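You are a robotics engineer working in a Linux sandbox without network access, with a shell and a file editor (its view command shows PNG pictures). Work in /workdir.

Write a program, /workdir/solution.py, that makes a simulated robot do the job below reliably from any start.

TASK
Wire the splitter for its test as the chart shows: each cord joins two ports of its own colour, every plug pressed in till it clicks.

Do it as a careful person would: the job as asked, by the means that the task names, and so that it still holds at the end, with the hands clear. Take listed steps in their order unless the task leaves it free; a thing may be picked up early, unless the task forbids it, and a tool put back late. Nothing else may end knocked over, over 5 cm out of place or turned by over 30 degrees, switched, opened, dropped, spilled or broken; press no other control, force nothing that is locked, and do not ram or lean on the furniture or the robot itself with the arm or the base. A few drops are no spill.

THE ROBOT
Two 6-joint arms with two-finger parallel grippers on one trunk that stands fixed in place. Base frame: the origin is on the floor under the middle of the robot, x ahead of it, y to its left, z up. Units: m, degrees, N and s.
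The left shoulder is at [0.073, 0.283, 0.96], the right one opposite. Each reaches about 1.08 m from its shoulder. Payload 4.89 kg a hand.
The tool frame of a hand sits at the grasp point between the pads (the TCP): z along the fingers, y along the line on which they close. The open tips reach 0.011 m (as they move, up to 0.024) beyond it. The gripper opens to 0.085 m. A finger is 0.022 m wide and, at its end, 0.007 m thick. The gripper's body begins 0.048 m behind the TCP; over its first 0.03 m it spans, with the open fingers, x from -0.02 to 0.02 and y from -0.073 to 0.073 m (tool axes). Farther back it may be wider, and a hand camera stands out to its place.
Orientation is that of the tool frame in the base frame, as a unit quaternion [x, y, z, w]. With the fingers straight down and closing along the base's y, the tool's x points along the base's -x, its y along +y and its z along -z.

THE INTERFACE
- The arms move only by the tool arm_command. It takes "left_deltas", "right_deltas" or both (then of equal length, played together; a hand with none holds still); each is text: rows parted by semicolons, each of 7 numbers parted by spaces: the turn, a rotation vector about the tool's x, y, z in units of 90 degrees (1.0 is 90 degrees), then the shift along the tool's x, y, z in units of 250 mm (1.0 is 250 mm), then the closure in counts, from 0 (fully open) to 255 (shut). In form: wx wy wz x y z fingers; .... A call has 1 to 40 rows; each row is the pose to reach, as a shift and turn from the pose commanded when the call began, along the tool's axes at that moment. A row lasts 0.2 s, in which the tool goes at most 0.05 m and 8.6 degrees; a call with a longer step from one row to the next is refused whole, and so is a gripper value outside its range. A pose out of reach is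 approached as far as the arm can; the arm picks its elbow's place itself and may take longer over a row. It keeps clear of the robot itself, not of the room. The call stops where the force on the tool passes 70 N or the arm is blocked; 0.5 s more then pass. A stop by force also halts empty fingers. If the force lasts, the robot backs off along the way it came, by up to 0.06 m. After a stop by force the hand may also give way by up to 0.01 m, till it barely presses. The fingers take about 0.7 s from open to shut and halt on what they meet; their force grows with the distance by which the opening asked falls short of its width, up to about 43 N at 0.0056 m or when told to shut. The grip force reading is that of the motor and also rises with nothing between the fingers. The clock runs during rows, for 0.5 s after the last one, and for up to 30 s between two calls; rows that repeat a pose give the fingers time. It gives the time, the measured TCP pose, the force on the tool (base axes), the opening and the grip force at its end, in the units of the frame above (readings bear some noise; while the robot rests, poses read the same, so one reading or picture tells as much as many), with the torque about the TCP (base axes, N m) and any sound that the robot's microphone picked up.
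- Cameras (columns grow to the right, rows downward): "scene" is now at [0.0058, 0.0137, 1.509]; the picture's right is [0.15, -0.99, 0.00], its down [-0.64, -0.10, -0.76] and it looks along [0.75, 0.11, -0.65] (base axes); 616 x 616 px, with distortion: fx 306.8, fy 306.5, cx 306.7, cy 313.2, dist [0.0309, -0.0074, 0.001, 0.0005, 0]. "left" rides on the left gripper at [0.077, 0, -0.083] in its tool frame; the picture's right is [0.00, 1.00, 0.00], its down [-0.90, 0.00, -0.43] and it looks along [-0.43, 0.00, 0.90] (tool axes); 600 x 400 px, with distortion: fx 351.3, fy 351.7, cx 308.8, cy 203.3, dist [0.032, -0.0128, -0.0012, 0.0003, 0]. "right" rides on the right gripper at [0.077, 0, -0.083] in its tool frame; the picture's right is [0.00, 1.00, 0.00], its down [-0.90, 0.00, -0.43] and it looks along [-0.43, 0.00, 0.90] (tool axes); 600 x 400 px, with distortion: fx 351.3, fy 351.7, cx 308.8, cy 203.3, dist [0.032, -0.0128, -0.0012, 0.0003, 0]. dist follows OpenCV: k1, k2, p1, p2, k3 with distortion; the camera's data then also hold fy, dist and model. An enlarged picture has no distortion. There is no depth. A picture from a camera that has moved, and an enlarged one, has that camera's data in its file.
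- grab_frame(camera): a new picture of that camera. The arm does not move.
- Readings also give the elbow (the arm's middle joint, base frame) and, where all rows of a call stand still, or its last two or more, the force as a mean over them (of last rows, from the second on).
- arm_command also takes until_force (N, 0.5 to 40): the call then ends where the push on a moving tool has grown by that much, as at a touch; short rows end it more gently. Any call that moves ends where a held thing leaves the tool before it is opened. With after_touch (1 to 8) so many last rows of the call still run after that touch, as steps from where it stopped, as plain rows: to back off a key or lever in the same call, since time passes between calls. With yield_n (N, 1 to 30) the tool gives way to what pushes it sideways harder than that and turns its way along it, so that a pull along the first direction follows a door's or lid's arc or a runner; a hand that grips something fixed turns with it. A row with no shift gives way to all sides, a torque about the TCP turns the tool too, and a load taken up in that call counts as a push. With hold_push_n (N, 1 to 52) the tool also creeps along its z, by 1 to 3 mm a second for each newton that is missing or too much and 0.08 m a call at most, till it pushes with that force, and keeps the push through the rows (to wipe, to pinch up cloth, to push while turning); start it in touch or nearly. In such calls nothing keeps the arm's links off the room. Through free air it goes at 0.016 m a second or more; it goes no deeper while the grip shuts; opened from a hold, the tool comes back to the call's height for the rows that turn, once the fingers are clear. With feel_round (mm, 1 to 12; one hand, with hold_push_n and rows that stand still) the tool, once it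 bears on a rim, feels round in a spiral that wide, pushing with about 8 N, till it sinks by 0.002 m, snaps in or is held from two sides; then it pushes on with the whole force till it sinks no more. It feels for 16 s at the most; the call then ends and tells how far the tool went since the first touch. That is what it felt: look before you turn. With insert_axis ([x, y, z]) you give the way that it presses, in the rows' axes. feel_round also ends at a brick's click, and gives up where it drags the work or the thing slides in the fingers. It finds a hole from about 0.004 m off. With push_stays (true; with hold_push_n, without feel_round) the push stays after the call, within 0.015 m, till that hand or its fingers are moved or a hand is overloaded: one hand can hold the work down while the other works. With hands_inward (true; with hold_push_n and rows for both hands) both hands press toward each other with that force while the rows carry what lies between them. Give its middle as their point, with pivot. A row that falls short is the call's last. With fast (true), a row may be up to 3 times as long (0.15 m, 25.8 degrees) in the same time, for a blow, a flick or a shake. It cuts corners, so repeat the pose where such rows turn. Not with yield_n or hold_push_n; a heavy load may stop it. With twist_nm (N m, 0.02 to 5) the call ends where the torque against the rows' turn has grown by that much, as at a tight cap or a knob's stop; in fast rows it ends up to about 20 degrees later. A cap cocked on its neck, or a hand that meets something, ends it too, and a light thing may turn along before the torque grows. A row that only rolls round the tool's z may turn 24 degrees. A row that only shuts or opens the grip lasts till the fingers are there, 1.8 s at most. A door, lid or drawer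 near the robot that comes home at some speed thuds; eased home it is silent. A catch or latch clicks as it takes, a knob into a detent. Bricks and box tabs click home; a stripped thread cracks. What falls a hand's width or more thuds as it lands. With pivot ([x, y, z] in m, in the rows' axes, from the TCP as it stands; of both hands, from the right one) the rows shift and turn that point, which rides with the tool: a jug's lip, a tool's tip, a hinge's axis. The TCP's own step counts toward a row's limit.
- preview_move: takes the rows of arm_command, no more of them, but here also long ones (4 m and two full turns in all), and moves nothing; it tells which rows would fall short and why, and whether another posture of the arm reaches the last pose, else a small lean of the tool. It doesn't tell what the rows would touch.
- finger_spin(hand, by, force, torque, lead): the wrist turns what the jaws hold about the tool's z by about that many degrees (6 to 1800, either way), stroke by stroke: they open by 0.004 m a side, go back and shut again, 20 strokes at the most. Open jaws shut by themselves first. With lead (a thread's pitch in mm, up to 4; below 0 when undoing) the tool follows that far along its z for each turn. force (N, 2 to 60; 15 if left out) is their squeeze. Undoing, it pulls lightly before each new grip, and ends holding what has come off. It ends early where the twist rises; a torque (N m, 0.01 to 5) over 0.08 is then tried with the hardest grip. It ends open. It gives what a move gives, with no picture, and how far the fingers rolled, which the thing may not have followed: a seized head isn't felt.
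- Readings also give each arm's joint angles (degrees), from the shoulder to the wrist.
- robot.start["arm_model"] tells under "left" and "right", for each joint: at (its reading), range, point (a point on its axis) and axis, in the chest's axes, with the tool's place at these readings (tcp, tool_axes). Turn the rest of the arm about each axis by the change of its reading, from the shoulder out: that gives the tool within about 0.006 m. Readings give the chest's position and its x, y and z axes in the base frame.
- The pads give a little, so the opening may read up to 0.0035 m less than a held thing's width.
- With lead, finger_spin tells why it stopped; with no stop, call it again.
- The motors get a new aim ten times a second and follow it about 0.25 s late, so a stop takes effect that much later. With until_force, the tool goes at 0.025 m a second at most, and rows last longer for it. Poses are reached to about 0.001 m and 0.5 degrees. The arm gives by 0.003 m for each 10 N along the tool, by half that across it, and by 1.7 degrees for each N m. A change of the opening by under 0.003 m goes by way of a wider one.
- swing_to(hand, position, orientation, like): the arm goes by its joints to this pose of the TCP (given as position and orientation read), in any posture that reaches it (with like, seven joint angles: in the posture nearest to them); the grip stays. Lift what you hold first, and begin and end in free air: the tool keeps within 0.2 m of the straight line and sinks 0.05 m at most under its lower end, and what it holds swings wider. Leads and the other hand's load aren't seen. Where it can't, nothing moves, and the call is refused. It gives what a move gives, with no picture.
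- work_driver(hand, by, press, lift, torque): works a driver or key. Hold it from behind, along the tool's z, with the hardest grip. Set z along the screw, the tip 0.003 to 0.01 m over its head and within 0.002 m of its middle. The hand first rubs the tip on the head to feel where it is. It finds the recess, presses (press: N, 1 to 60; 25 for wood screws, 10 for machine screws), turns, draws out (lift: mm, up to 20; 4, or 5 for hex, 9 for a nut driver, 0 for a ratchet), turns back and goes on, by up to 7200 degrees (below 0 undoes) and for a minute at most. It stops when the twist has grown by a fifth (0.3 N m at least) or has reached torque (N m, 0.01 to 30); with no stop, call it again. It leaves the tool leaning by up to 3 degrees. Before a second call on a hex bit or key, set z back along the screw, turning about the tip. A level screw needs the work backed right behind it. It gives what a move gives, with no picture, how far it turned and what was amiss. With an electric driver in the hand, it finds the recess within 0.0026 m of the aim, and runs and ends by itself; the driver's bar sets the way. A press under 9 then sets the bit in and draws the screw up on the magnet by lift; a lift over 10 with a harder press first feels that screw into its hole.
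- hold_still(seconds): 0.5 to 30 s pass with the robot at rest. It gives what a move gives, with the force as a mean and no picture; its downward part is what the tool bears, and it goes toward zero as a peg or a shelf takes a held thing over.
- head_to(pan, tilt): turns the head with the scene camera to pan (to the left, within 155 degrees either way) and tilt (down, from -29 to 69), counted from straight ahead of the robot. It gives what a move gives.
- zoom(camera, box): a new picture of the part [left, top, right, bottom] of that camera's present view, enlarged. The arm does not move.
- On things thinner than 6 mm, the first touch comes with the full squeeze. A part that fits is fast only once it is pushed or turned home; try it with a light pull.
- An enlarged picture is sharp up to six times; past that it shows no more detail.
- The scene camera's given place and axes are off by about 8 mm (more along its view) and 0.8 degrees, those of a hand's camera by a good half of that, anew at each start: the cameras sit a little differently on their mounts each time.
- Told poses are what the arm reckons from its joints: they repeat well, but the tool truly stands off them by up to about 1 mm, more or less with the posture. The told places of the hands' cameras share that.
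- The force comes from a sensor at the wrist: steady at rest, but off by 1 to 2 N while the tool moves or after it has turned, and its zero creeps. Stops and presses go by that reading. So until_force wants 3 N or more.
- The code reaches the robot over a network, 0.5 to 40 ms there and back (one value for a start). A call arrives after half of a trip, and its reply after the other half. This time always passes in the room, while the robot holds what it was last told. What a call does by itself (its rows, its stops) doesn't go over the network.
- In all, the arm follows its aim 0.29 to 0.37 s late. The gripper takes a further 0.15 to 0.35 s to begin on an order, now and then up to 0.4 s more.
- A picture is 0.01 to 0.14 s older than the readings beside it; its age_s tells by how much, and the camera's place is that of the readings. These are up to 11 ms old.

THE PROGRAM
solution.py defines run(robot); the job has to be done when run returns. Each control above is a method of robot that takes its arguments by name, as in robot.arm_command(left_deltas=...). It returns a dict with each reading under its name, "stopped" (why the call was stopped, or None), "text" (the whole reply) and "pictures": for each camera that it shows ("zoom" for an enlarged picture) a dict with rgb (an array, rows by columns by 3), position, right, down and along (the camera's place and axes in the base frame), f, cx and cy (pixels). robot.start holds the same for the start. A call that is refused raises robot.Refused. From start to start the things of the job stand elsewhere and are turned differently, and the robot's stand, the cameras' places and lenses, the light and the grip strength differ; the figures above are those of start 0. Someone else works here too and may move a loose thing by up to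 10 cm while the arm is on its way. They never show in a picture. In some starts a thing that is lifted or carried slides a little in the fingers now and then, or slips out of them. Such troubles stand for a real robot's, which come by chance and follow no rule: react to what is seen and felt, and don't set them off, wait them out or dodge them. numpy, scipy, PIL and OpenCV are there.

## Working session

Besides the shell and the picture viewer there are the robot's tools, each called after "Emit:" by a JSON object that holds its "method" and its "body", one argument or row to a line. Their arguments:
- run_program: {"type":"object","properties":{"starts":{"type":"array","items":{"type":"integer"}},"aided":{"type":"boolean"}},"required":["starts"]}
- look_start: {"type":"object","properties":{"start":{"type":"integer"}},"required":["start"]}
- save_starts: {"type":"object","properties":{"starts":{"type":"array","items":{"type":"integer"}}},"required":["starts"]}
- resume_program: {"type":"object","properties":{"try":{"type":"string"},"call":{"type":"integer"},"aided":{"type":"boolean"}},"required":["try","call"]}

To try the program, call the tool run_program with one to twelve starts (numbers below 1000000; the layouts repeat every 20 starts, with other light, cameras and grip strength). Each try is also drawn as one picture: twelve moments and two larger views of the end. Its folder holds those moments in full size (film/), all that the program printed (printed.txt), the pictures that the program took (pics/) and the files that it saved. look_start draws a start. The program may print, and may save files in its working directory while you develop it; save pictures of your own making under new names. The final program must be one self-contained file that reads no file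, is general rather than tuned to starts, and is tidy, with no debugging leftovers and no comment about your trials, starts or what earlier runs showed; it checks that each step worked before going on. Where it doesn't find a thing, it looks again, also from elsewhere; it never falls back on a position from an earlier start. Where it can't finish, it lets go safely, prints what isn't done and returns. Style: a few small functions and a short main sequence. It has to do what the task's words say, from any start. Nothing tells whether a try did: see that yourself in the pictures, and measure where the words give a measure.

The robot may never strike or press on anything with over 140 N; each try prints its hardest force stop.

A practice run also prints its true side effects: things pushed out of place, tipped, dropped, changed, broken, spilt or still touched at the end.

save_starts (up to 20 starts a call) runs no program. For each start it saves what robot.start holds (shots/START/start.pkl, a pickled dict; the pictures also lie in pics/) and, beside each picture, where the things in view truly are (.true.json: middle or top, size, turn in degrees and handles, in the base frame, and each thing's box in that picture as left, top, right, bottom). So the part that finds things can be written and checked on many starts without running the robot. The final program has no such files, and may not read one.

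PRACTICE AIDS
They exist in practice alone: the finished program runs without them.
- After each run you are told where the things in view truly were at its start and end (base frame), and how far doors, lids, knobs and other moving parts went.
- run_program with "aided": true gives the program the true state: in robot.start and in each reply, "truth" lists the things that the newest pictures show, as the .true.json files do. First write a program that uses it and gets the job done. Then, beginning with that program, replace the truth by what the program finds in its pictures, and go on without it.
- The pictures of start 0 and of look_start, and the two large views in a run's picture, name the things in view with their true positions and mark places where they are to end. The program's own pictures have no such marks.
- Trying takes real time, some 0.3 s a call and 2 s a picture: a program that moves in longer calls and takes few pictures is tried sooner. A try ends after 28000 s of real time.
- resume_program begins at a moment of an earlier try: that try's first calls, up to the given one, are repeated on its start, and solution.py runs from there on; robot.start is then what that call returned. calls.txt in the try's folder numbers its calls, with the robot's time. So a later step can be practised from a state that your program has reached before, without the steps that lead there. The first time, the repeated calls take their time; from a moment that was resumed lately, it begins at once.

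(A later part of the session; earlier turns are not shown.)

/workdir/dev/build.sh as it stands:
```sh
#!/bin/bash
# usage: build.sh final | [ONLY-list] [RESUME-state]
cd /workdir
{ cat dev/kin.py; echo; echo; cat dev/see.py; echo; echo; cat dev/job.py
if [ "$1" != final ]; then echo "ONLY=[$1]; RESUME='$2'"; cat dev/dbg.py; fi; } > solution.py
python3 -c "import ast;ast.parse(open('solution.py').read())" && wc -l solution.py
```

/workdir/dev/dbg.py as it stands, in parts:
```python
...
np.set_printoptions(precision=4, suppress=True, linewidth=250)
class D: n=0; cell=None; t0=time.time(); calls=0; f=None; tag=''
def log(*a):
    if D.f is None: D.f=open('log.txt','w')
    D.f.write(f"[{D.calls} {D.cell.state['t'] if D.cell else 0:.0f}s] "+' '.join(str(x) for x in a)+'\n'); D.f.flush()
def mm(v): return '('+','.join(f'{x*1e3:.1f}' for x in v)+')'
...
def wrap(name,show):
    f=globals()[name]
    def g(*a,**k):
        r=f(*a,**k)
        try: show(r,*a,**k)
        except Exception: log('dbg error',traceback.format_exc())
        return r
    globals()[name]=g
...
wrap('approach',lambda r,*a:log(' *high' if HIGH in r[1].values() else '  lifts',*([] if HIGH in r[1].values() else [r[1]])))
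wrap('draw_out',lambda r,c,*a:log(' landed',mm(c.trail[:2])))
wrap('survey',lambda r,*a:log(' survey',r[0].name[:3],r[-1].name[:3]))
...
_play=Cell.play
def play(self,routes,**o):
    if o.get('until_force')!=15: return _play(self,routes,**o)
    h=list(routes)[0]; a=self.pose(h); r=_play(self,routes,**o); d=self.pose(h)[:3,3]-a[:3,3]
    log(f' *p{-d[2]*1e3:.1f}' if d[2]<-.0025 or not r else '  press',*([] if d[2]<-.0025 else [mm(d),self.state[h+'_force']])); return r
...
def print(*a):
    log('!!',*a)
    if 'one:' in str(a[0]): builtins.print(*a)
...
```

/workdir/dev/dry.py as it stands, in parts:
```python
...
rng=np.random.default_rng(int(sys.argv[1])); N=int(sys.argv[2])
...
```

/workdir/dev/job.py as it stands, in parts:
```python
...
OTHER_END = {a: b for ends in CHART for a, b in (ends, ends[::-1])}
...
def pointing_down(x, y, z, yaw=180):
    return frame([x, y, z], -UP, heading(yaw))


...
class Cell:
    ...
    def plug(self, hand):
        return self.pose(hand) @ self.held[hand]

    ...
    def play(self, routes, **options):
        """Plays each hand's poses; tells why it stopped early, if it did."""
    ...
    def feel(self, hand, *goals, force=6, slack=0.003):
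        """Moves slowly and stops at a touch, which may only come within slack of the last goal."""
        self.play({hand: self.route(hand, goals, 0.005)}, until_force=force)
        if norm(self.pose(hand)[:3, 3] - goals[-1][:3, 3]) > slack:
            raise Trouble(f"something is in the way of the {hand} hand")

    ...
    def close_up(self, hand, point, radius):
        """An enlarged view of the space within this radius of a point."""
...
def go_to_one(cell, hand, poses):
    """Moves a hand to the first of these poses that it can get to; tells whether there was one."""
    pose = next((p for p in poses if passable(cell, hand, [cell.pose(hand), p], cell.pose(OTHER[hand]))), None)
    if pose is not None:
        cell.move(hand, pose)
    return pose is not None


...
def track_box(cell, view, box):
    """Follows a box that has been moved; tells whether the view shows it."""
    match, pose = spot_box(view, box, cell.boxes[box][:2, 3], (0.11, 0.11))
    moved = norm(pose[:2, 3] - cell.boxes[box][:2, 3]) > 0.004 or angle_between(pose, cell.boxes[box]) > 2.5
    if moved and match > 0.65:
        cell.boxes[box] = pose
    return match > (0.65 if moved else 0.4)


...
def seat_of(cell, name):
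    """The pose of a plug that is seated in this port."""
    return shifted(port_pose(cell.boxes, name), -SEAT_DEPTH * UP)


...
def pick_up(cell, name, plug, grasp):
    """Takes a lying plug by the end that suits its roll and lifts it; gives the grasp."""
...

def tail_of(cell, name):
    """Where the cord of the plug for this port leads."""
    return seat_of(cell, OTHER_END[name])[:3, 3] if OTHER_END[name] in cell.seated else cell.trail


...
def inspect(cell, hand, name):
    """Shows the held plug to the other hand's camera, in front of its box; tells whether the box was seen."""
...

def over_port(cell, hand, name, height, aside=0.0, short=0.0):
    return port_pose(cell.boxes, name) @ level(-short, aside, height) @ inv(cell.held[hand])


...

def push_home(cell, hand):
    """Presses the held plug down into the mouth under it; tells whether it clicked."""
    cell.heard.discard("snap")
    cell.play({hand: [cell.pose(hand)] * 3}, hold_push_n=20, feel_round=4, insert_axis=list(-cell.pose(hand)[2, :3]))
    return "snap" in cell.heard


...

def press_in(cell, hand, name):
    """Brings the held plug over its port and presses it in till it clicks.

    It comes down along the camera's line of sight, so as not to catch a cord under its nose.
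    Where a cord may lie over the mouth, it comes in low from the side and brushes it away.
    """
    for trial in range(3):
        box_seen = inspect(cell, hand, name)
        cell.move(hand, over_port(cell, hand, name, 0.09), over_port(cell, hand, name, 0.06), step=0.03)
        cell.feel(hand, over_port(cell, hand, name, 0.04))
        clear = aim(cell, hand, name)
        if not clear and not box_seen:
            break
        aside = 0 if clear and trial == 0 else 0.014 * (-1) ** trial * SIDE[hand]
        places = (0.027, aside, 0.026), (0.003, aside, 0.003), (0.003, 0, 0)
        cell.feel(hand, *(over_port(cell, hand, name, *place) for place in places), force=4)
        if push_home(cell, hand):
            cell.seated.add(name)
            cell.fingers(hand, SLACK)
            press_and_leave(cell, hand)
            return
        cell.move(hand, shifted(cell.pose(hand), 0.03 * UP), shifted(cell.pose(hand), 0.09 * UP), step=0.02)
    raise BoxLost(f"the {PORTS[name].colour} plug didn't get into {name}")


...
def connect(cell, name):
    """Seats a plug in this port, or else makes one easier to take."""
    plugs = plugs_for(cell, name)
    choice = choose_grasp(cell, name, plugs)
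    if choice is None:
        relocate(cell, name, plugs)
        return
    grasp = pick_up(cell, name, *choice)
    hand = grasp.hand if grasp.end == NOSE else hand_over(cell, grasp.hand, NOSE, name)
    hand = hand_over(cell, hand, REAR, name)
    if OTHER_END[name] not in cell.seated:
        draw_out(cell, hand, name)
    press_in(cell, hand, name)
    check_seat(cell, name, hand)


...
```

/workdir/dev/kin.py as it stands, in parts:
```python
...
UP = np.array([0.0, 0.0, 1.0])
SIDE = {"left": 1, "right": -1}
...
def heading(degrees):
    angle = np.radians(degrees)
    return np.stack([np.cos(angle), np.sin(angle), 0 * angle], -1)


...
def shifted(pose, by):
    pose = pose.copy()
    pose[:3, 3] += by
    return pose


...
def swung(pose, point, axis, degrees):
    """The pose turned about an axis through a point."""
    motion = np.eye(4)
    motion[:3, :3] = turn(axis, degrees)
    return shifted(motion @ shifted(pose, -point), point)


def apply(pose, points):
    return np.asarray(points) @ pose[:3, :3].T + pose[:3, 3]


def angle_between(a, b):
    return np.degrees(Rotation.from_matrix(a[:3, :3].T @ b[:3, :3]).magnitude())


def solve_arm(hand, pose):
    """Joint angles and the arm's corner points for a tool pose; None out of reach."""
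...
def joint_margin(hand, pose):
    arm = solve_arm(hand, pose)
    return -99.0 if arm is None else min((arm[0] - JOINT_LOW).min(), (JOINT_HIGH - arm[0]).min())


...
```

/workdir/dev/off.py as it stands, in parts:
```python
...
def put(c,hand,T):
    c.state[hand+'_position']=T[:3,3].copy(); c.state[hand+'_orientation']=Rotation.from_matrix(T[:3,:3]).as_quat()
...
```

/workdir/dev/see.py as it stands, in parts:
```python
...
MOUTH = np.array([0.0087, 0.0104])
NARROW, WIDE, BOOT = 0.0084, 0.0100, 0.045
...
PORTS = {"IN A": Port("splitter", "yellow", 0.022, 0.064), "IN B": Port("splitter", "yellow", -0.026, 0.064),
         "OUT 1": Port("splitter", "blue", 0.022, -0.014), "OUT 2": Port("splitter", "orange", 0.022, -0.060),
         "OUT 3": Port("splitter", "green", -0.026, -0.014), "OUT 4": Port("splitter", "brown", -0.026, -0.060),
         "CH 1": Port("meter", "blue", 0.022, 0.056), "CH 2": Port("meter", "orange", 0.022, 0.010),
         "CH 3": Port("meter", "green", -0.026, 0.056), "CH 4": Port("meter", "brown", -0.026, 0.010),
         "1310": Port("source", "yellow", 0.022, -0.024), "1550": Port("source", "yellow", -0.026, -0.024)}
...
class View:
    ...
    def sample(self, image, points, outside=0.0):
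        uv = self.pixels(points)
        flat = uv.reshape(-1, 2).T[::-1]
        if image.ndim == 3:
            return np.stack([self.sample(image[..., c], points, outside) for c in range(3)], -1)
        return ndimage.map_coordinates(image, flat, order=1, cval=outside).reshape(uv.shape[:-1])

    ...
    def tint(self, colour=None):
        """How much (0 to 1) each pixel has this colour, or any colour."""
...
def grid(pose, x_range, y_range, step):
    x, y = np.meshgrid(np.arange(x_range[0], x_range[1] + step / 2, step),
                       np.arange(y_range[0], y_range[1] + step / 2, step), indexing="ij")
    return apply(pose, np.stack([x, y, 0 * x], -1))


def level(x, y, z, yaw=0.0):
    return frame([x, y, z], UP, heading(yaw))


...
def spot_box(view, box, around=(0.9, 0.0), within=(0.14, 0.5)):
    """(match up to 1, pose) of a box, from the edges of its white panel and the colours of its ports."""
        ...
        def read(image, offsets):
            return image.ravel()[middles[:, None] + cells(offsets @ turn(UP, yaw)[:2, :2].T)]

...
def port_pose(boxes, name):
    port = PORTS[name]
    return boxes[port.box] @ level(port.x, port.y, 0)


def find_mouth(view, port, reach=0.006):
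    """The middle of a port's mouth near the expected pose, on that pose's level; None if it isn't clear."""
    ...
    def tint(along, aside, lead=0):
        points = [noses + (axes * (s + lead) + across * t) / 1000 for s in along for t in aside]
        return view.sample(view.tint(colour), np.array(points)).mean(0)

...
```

```bash
cd /workdir && python3 - <<'E'
import re
p='dev/job.py'; s=open(p).read()
def rep(a,b):
    global s
    assert s.count(a)==1,(a,s.count(a)); s=s.replace(a,b)
rep('''    """Follows a box that has been moved; tells whether the view shows it."""
    match, pose = spot_box(view, box, cell.boxes[box][:2, 3], (0.11, 0.11))
    moved = norm(pose[:2, 3] - cell.boxes[box][:2, 3]) > 0.004 or angle_between(pose, cell.boxes[box]) > 2.5
    if moved and match > 0.65:
        cell.boxes[box] = pose
    return match > (0.65 if moved else 0.4)
''','''    """Follows a box that has been moved; tells whether the view shows it. A partly hidden box shows only large moves."""
    match, pose = spot_box(view, box, cell.boxes[box][:2, 3], (0.11, 0.11))
    move = max(norm(pose[:2, 3] - cell.boxes[box][:2, 3]) / 0.004, angle_between(pose, cell.boxes[box]) / 2.5)
    if move > 1 and match > (0.65 if move > 2 else 0.82):
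        cell.boxes[box] = pose
    return match > (0.65 if move > 2 else 0.4)
''')
rep('''def tail_of(cell, name):''','''def lift_clear(cell, hand, seat):
    """Raises the held plug toward its cord's other end, till the cord is too high to catch on a box."""
    boot = apply(cell.plug(hand), BOOT * UP)
    out = (boot - seat) * [1, 1, 0]
    goal = seat + out * min(1, 0.2 / norm(out)) + 0.31 * UP
    go_to_one(cell, hand, [shifted(cell.pose(hand), share * (goal - boot)) for share in (1, 0.8, 0.6)])


def tail_of(cell, name):''')
rep('''    grasp = pick_up(cell, name, *choice)
''','''    grasp = pick_up(cell, name, *choice)
    if OTHER_END[name] in cell.seated:
        lift_clear(cell, grasp.hand, tail_of(cell, name))
''')
a=s.index('def over_port('); b=s.index('def push_home(')
s=s[:a]+'''def over_port(cell, hand, name, height, offset=(0, 0)):
    return port_pose(cell.boxes, name) @ level(*offset, height) @ inv(cell.held[hand])


def aim(cell, view, name):
    """Measures the mouth under the held plug; tells whether it was seen."""
    port = port_pose(cell.boxes, name)
    mouth = find_mouth(view, port)
    if mouth is not None:
        cell.boxes[PORTS[name].box] = shifted(cell.boxes[PORTS[name].box], mouth - port[:3, 3])
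    return mouth is not None


def cords_at(cell, view, name, offset=(0, 0)):
    """How much cord of other colours is seen where the plug would come down at this offset from a mouth."""
    patch = grid(port_pose(cell.boxes, name) @ level(*offset, 0), (-0.008, 0.008), (-0.009, 0.009), 0.0005)
    return view.sample(view.tint() - view.tint(PORTS[name].colour), patch).mean()


def come_down(cell, hand, name, offset=np.zeros(2)):
    """Lowers the plug along the camera's line of sight, so that it passes no cord that wasn't seen."""
    places = (0.027, 1.7 * offset - [0.023, 0]), (0.003, 1.7 * offset), (0.003, offset)
    cell.feel(hand, *(over_port(cell, hand, name, *place) for place in places), force=4)


def sweep_in(cell, hand, name, view):
    """Sets the plug on the port's rim, on its clearest side, and slides it to the mouth, pushing cords aside."""
    sides = [0.78 * MOUTH * side for side in itertools.product((-1, 0, 1), repeat=2) if any(side)]
    offset = min(sides, key=lambda o: cords_at(cell, view, name, 1.3 * o) + 2 * abs(o[0]) + 0.02 * np.random.rand())
    come_down(cell, hand, name, offset)
    touch = cell.play({hand: [over_port(cell, hand, name, h / 1000, offset) for h in np.arange(2.5, -2.6, -0.5)]}, until_force=3)
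    height = cell.plug(hand)[2, 3] - port_pose(cell.boxes, name)[2, 3] + 0.0012 if touch else 0.002
    cell.feel(hand, *(over_port(cell, hand, name, height, share * offset) for share in (1, 1, 0.75, 0.5, 0.25, 0)), force=4)


'''+s[b:]
a=s.index('def press_in('); b=s.index('        if push_home(cell, hand):')
s=s[:a]+'''def press_in(cell, hand, name):
    """Brings the held plug over its port and presses it in till it clicks."""
    for trial in range(3):
        box_seen = inspect(cell, hand, name)
        cell.move(hand, over_port(cell, hand, name, 0.09), over_port(cell, hand, name, 0.06), step=0.03)
        cell.feel(hand, over_port(cell, hand, name, 0.04))
        view = cell.close_up(hand, apply(port_pose(cell.boxes, name), 0.01 * UP), 0.035)
        mouth_seen = aim(cell, view, name)
        if not mouth_seen and not box_seen:
            break
        if mouth_seen and trial == 0 and cords_at(cell, view, name) < 0.028:
            come_down(cell, hand, name)
        else:
            sweep_in(cell, hand, name, view)
'''+s[b:]
open(p,'w').write(s)

p='dev/dbg.py'; s=open(p).read()
rep('''    if o.get('until_force')!=15: return _play(self,routes,**o)
''','''    if o.get('until_force')==3:
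        h=list(routes)[0]; r=_play(self,routes,**o); name=sys._getframe(1).f_locals['name']; P=inv(port_pose(self.boxes,name))
        log(' sweep' if r else ' *notouch',mm((P@self.plug(h))[:3,3]),self.state[h+'_force'] if r else '',(r or '')[60:] if D.first else ''); D.first=0; return r
    if o.get('hold_push_n'):
        h=list(routes)[0]; P=inv(port_pose(self.boxes,D.tag)); a=(P@self.plug(h))[:3,3]; f=self.state[h+'_force']; r=_play(self,routes,**o)
        log('  push' if 'snap' in self.heard else ' *nosnap',*([mm(a),f,mm((P@self.plug(h))[:3,3])])); return r
    if o.get('until_force')!=15: return _play(self,routes,**o)
''')
rep("class D: n=0;","class D: first=1; n=0;")
rep("wrap('draw_out',","wrap('lift_clear',lambda r,c,h,*a:log(' lifted' if c.pose(h)[2,3]>1 else ' *lowlift',mm(c.pose(h)[:3,3])))\nwrap('draw_out',")
open(p,'w').write(s)
E
cat dev/sum.py; sed -n 1,200p dev/dry.py
```

```text
import sys,glob,re
for d in sorted(glob.glob(f'/workdir/runs/{sys.argv[1]}*')):
    out=[]; last=None
    for l in open(d+'/log.txt'):
        m=re.match(r'\[(\d+) (\d+)s\] (.*)',l)
        if not m: out.append(l.strip()[:150]); continue
        c,t,x=m.groups()
        if x.startswith('====='):
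            n=x[6:].split(' real')[0]; out.append(('| '+n if n!=last else '/')+f'@{c}'); last=n
        elif x.startswith('!!'): out.append('{'+re.sub(r'^.{3,5}: ','',x[3:])[:60]+'}')
        elif 'HEARD' in x:
            h=x.split('HEARD')[1].split('[')[0].strip(); out.append('+' if h=='snap' else f'<{h}>')
        elif x.startswith(' laid'): out.append('laid')
        elif x.startswith(' *'): out.append(x[2:])
        elif x.startswith(' height'):
            h=x.split()[1]
            if h=='None' or abs(float(h))>2.5: out.append('h'+h)
        elif x.startswith('real'): out.append(f'[{t}s sim, {x}]')
    print(d.split('/')[-1],' '.join(out))
exec(open('/workdir/dev/off.py').read())
import collections
rng=np.random.default_rng(int(sys.argv[1])); N=int(sys.argv[2])
ROWS=[0]
def play(self,routes,**o):
    for h,r in routes.items():
        if 'until_force' not in o and 'feel_round' not in o:
            cl=min(clearance(self,h,p) for p in r)
            if cl<0.001 and cl<clearance(self,h,self.pose(h))-0.002: BAD.append(f'clear {cl*1e3:.0f} in '+sys._getframe(2).f_code.co_name)
        if min(joint_margin(h,p) for p in r)<-1: BAD.append('joint in '+sys._getframe(2).f_code.co_name)
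        put(self,h,r[-1])
    ROWS[0]+=max(map(len,routes.values()))+2.5; self.heard.add('snap')
Cell.play=play
def fingers(self,hand,closure):
    self.closure[hand]=closure
    if closure!=SHUT: self.held.pop(hand,None); return .018
    P=self.plug(OTHER[hand]) if OTHER[hand] in self.held else TRUE[0]
    return NARROW if abs(self.pose(hand)[:3,1]@P[:3,0])>.64 else WIDE
Cell.fingers=fingers
Cell.view=lambda *a:None
study_plug=lambda c,h,col,p,v:TRUE[0]
clutter=lambda *a:0
v0=View(pickle.load(open('/workdir/shots/3/start.pkl','rb'))['pictures']['scene'],grey=table_grey(pickle.load(open('/workdir/shots/3/start.pkl','rb'))['pictures']['scene']))
Cell.head_view=lambda *a:v0
measure_hold=lambda c,h,col,**k:c.plug(h)
aim=lambda *a:True
track_box=lambda *a:True
check_seat=lambda *a:None
def relocate(*a): raise Trouble('reloc')
_ph=plan_handover
def plan_handover(c,g,hold,end,name):
    r=_ph(c,g,hold,end,name); P=r[1]; INFO.append(f'{"N" if end==NOSE else "R"} z{P[2,3]:.2f} rise{np.degrees(np.arcsin(P[2,2])):.0f} down{-P[2,0]:.2f}'); return r
res=collections.Counter()
for k in range(N):
    c=fake(f'015_start{rng.integers(4)}',16); BAD=[]; INFO=[]; ROWS[0]=0
    dy=rng.uniform(-.05,.05); c.boxes={b:shifted(T,[0,dy,0]) for b,T in c.boxes.items()}
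    order=list(itertools.chain(*CHART)); i=rng.integers(12); name=order[i]; c.seated=set(order[:i])
    c.places={n:port_pose(c.boxes,n)[:3,3] for n in c.seated}
    while True:
        m=np.array([rng.uniform(.63,.81),rng.uniform(-.17,.17) if i%2==0 else rng.uniform(-.32,.32),.745])
        if i%2==0 or norm(m-c.places[OTHER_END[name]])<.33: break
    yaw=rng.uniform(-180,180) if i%2 else rng.choice([-90,90])+rng.uniform(-30,30)
    plug=frame(m-.018*heading(yaw),heading(yaw),np.cross(UP,heading(yaw))); roll=rng.uniform(0,180) if i%2 else 0
    TRUE=[swung(plug,plug[:3,3],plug[:3,2],roll)]; c.awkward=[]; c.held={}
    plugs_for=lambda c,n:[plug]
    for h in SIDE: put(c,h,lookouts(SIDE[h])[0])
    t=time.time()
    try: connect(c,name); out='ok'
    except Trouble as e: out=str(e)
    if i%2==0: INFO.append(mm(c.trail[:2]) if out=='ok' else '')
    res[out]+=1
    if out!='ok' or BAD or len(sys.argv)>3: print(name,m[:2].round(2),f'yaw{yaw:.0f} roll{roll:.0f}',out,set(BAD) or '',INFO,f'{ROWS[0]*.2:.0f}s cpu{time.time()-t:.1f}')
print(res)
```

```bash
cd /workdir && python3 - <<'E'
p='dev/dry.py'; s=open(p).read()
s=s.replace("aim=lambda *a:True\n","aim=lambda *a:True\nCell.close_up=lambda *a:None\ncords_at=lambda *a:rng.random()*.05\n_lc=lift_clear\ndef lift_clear(c,h,seat):\n    _lc(c,h,seat); INFO.append('lift'+mm(c.pose(h)[:3,3]))\n    if c.pose(h)[2,3]<1.08: BAD.append('lowlift')\n")
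s=s.replace("        put(self,h,r[-1])\n","        if h in self.held and OTHER_END[name] in self.seated:\n            FAR.append(max(norm(apply(p@self.held[h],BOOT*UP)-apply(seat_of(self,OTHER_END[name]),BOOT*UP)) for p in r))\n        put(self,h,r[-1])\n")
s=s.replace("ROWS=[0]\n","ROWS=[0]; FAR=[]\n")
s+="print('max cord stretch',np.round(sorted(FAR)[-5:],3))\n"
open(p,'w').write(s)
E
time python3 dev/dry.py 1 60 2>&1 | tail -20
```

```text
OUT 1 [ 0.78 -0.14] yaw-103 roll115 ok {'lowlift'} ['lift(772.2,-148.0,1031.2)', 'N z0.90 rise-15 down0.68', 'R z0.90 rise15 down0.68'] 64s cpu1.9
IN B [0.79 0.1 ] yaw-92 roll138 ok {'lowlift'} ['lift(793.2,120.5,1075.8)', 'R z0.90 rise15 down0.84'] 49s cpu2.0
OUT 1 [ 0.78 -0.21] yaw-45 roll57 ok {'lowlift'} ['lift(793.9,-213.1,1078.4)', 'N z0.90 rise-15 down-0.68', 'R z0.90 rise15 down0.68'] 63s cpu1.7
OUT 4 [ 0.76 -0.09] yaw-19 roll66 ok {'lowlift'} ['lift(772.2,-83.7,1030.8)', 'N z0.90 rise-15 down0.68', 'R z0.90 rise15 down0.68'] 58s cpu2.0
OUT 2 [ 0.72 -0.24] yaw-100 roll101 ok {'lowlift'} ['lift(710.9,-247.6,886.4)', 'N z0.90 rise-15 down0.68', 'R z0.90 rise15 down0.68'] 59s cpu1.9
OUT 3 [0.75 0.07] yaw-168 roll77 ok {'lowlift'} ['lift(765.8,34.3,1077.3)', 'N z0.90 rise-15 down0.68', 'R z0.90 rise30 down0.61'] 70s cpu2.4
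IN B [0.65 0.08] yaw42 roll6 ok {'lowlift'} ['lift(680.7,116.8,1077.5)', 'R z0.90 rise15 down0.68'] 49s cpu1.4
IN B [0.69 0.16] yaw-156 roll30 ok {'lowlift'} ['lift(708.1,173.6,886.4)', 'R z0.90 rise30 down0.61'] 45s cpu1.3
OUT 2 [0.72 0.03] yaw-103 roll140 ok {'lowlift'} ['lift(735.1,40.1,1030.8)', 'R z0.90 rise15 down0.84'] 50s cpu1.8
IN B [0.76 0.11] yaw79 roll103 ok {'lowlift'} ['lift(760.6,122.2,886.5)', 'N z0.90 rise-15 down-0.68', 'R z0.90 rise30 down0.61'] 63s cpu2.5
OUT 4 [ 0.67 -0.21] yaw-154 roll13 ok {'lowlift'} ['lift(684.8,-199.8,886.5)', 'R z0.90 rise15 down0.68'] 47s cpu1.5
OUT 2 [ 0.66 -0.19] yaw-77 roll110 ok {'lowlift'} ['lift(657.5,-202.8,886.4)', 'N z0.90 rise0 down0.71', 'R z0.90 rise30 down0.61'] 63s cpu2.7
Counter({'ok': 60})
max cord stretch [0.332 0.332 0.332 0.332 0.332]
real	1m41.751s
user	1m41.637s
sys	0m0.137s
```

```bash
cd /workdir && python3 - <<'E'
exec(open('/workdir/dev/off.py').read())
for hand in SIDE:
  for p in ([.71,-.25,.886],[.72,-.23,1.125],[.79,.12,1.125],[.68,.12,1.125],[.77,-.15,1.125]):
    for pitch in (0,-25):
        T=swung(pointing_down(*p),np.array(p),[0,1,0],pitch); a=solve_arm(hand,T)
        print(hand,p,pitch,None if a is None else a[0].round(0),round(joint_margin(hand,T)), T[:3,2].round(1))
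E
```

```text
left [0.71, -0.25, 0.886] 0 None -99 [ 0.  0. -1.]
left [0.71, -0.25, 0.886] -25 [ 42.  63.  40. 121. 106.  39.] 28 [ 0.4  0.  -0.9]
left [0.72, -0.23, 1.125] 0 None -99 [ 0.  0. -1.]
left [0.72, -0.23, 1.125] -25 None -99 [ 0.4  0.  -0.9]
left [0.79, 0.12, 1.125] 0 [13. 45. 29. 74. 90. 13.] 17 [ 0.  0. -1.]
left [0.79, 0.12, 1.125] -25 [ 14.  28.  66. 119.  96.  13.] 54 [ 0.4  0.  -0.9]
left [0.68, 0.12, 1.125] 0 [15. 26. 61. 86. 90. 15.] 49 [ 0.  0. -1.]
left [0.68, 0.12, 1.125] -25 [ 17.  14.  86. 124.  97.  16.] 61 [ 0.4  0.  -0.9]
left [0.77, -0.15, 1.125] 0 None -99 [ 0.  0. -1.]
left [0.77, -0.15, 1.125] -25 [ 34.  56.  17.  94. 104.  31.] 5 [ 0.4  0.  -0.9]
right [0.71, -0.25, 0.886] 0 [  3.  31.  89. 120.  90.   3.] 66 [ 0.  0. -1.]
right [0.71, -0.25, 0.886] -25 [  4.  27. 108. 160.  92.   3.] 47 [ 0.4  0.  -0.9]
right [0.72, -0.23, 1.125] 0 [ 5. 25. 61. 87. 90.  5.] 49 [ 0.  0. -1.]
right [0.72, -0.23, 1.125] -25 [  6.  13.  87. 125.  92.   5.] 66 [ 0.4  0.  -0.9]
right [0.79, 0.12, 1.125] 0 None -99 [ 0.  0. -1.]
right [0.79, 0.12, 1.125] -25 [ 31.  54.  21.  97. 103.  29.] 9 [ 0.4  0.  -0.9]
right [0.68, 0.12, 1.125] 0 None -99 [ 0.  0. -1.]
right [0.68, 0.12, 1.125] -25 [ 36.  36.  53. 110. 104.  33.] 41 [ 0.4  0.  -0.9]
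right [0.77, -0.15, 1.125] 0 [11. 38. 41. 79. 90. 11.] 29 [ 0.  0. -1.]
right [0.77, -0.15, 1.125] -25 [ 12.  24.  73. 121.  95.  11.] 61 [ 0.4  0.  -0.9]
```

```bash
cd /workdir && python3 - <<'E'
p='dev/job.py'; s=open(p).read()
a='''    go_to_one(cell, hand, [shifted(cell.pose(hand), share * (goal - boot)) for share in (1, 0.8, 0.6)])
'''
b='''    raised = shifted(cell.pose(hand), goal - boot)
    go_to_one(cell, hand, [swung(swung(raised, goal, UP, yaw), goal, heading(-90 - 35 * SIDE[hand]), pitch)
                           for pitch in (0, 20, 40) for yaw in (0, 30, -30)])
'''
assert a in s; open(p,'w').write(s.replace(a,b))
E
sed -i 's/c.pose(h)\[2,3\]<1.08/c.pose(h)[2,3]<1.0/' dev/dry.py; (python3 dev/dry.py 1 60 2>&1 | tail -20) & (python3 dev/dry.py 2 60 2>&1 | tail -20) ; wait
```

```text
Counter({'ok': 60})
max cord stretch [0.332 0.332 0.335 0.338 0.357]
CH 1 [0.69 0.07] yaw92 roll0 ok {'joint in come_down'} ['R z0.90 rise15 down0.68', '(690.0,100.0)'] 60s cpu2.2
Counter({'ok': 60})
max cord stretch [0.332 0.332 0.332 0.332 0.332]
```

```bash
cd /workdir && python3 - <<'E'
p='dev/job.py'; s=open(p).read()
a='''    offset = min(sides, key=lambda o: cords_at(cell, view, name, 1.3 * o) + 2 * abs(o[0]) + 0.02 * np.random.rand())
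'''
b='''    sides = [side for side in sides if joint_margin(hand, over_port(cell, hand, name, 0, 1.7 * side)) > 0] or sides
    offset = min(sides, key=lambda side: cords_at(cell, view, name, 1.3 * side) + 2 * abs(side[0]) + 0.02 * np.random.rand())
'''
assert a in s; open(p,'w').write(s.replace(a,b))
E
dev/build.sh "2" /workdir/runs/022_start48/state_224.pkl
```

```text
1656 solution.py
```

Emit:
{"method": "resume_program", "body": {
  "try": "022_start48",
  "call": 224
}}

```text
start 48: the program ran to its end; ended at 593 s after 118 calls; force stops 0; side effects: none; picture: runs/023_start48/film.png
truly, at the start (base frame, m): yellow test cord middle [0.725, 0.131, 0.744]; yellow test plug middle [0.69, 0.01, 0.745], turned 71.0 degrees; yellow test plug middle [0.725, 0.004, 0.745], turned 67.0 degrees; yellow test cord middle [0.651, 0.288, 0.742]; yellow test plug middle [0.704, 0.172, 0.745], turned 121.0 degrees; yellow test plug middle [0.735, 0.192, 0.745], turned 125.0 degrees; blue test cord middle [0.806, -0.166, 0.742]; blue test plug middle [0.78, -0.04, 0.745], turned 94.0 degrees; blue test plug middle [0.816, -0.038, 0.745], turned 86.0 degrees; orange test cord middle [0.688, -0.212, 0.742]; orange test plug middle [0.627, -0.099, 0.745], turned 111.0 degrees; orange test plug middle [0.661, -0.086, 0.745], turned 103.0 degrees; green test cord middle [0.753, -0.223, 0.742]; green test plug middle [0.716, -0.1, 0.745], turned 99.0 degrees; green test plug middle [0.751, -0.095, 0.745], turned 92.0 degrees; brown test cord middle [0.802, 0.188, 0.742]
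truly, at the end (base frame, m): yellow test cord middle [0.864, 0.178, 0.811]; yellow test plug middle [0.905, 0.19, 0.813], turned -85.0 degrees; yellow test plug middle [0.929, 0.096, 0.813], turned 87.0 degrees; yellow test cord middle [0.649, 0.301, 0.742]; yellow test plug middle [0.695, 0.196, 0.745], turned -73.0 degrees; yellow test plug middle [0.734, 0.192, 0.745], turned 131.0 degrees; blue test cord middle [0.889, -0.1, 0.809]; blue test plug middle [0.913, -0.114, 0.813], turned -93.0 degrees; blue test plug middle [0.925, 0.018, 0.813], turned 87.0 degrees; orange test cord middle [0.87, -0.114, 0.804]; orange test plug middle [0.923, -0.028, 0.813], turned 87.0 degrees; orange test plug middle [0.911, -0.16, 0.813], turned -93.0 degrees; green test cord middle [0.753, -0.223, 0.742]; green test plug middle [0.716, -0.1, 0.745], turned 98.0 degrees; green test plug middle [0.751, -0.095, 0.745], turned 171.0 degrees; brown test cord middle [0.802, 0.188, 0.742]
Not done: no plug is seated in IN B, OUT 3, OUT 4, CH 3, CH 4, 1550.
```

```bash
cd /workdir && grep -vE "fit |lifts|plugs|ours|grasp|plan|hold|shut" runs/023_start48/log.txt | cut -c1-330
```

```text
[224 384s] ===== CH 2 real 471
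[238 408s]  picked l 0 0.0085 (-0.7,0.0,20.9) z[-1.    0.   -0.02]
[251 435s]  landed (670.0,40.0)
[257 445s]   box meter 0.97 (0.5,0.0) 0.4
[260 449s]   mouth 011_CH2_press_in_r (-0.3,0.5,0.0)
[262 453s]    cmd ['right_deltas'] stopped in row 10 (right hand): the force on the tool changed by as much as was asked; the commanded pose now lies on the row's li   
[262 456s]  sweep (-0.6,7.9,0.2) [0.1, 0.1, 1.6] d by as much as was asked; the commanded pose now lies on the row's line, as far along as the tool got
[264 457s]    cmd ['right_deltas'] stopped in row 3 (right hand): it sank and bears again, or is held from two sides; the commanded pose is now the measured one HEARD snap ['ce the first touch: [-0.0012, 0.0003, -0.008]']
[264 461s]   push (0.2,-0.3,1.0) [0.0, 0.2, 0.0] (-0.4,-0.7,-10.2)
[267 464s]    cmd ['right_deltas'] stopped in row 10 (right hand): the force on the tool changed by as much as was asked; the commanded pose now lies on the row's li   
[267 467s]   press (0.1,0.1,0.0) [-3.6, -0.4, 2.7]
[271 472s]  height -2.1 CH 2
[271 472s] ===== OUT 2 real 626
[285 498s]  *rear l
[286 500s]  lifted (720.2,-53.9,1120.1)
[310 542s]   box splitter 0.84 (-0.0,1.0) 0.3
[313 546s]   mouth 025_OUT2_press_in_l (-0.1,-0.0,0.0)
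[315 550s]    cmd ['left_deltas'] stopped in row 3 (left hand): it sank and bears again, or is held from two sides; the commanded pose is now the measured one HEARD snap ['e the first touch: [-0.0008, 0.0003, -0.0076]']
[315 554s]   push (0.0,0.3,3.1) [0.3, 0.2, 0.3] (0.1,0.0,-10.5)
[318 557s]    cmd ['left_deltas'] stopped in row 12 (left hand): the force on the tool changed by as much as was asked; the commanded pose now lies on the row's lin   
[318 560s]   press (0.0,0.0,0.0) [-1.4, 0.4, 2.2]
[322 565s]  height -1.6 OUT 2
[325 572s]  height -1.6 CH 2
[328 574s]  height -1.5 CH 1
[331 576s]  height -1.3 OUT 2
[334 584s]  height -1.6 OUT 1
[337 587s]  height -1.7 IN A
[340 589s]  height -1.5 1310
[340 589s] !! only some rows
[341 592s] !! Not done: no plug is seated in IN B, OUT 3, OUT 4, CH 3, CH 4, 1550.
[341 592s] real 796
```

```bash
cd /workdir && sed -i "s/log('  push' if 'snap' in self.heard else ' \*nosnap',\*(\[mm(a),f,mm((P@self.plug(h))\[:3,3\])\]))/log('  push' if 'snap' in self.heard else ' *nosnap',mm(a),mm((P@self.plug(h))[:3,3]))/" dev/dbg.py && sed -i "s/        elif x.startswith(' laid'): out.append('laid')/        elif x.startswith(' laid'): out.append('laid')\n        elif x.startswith(' sweep'): out.append('s'+str(round(float(x.split(',')[2].split(')')[0]))))/" dev/sum.py && cp dev/job.py dev/job_v7.py && dev/build.sh
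```

```text
1656 solution.py
```

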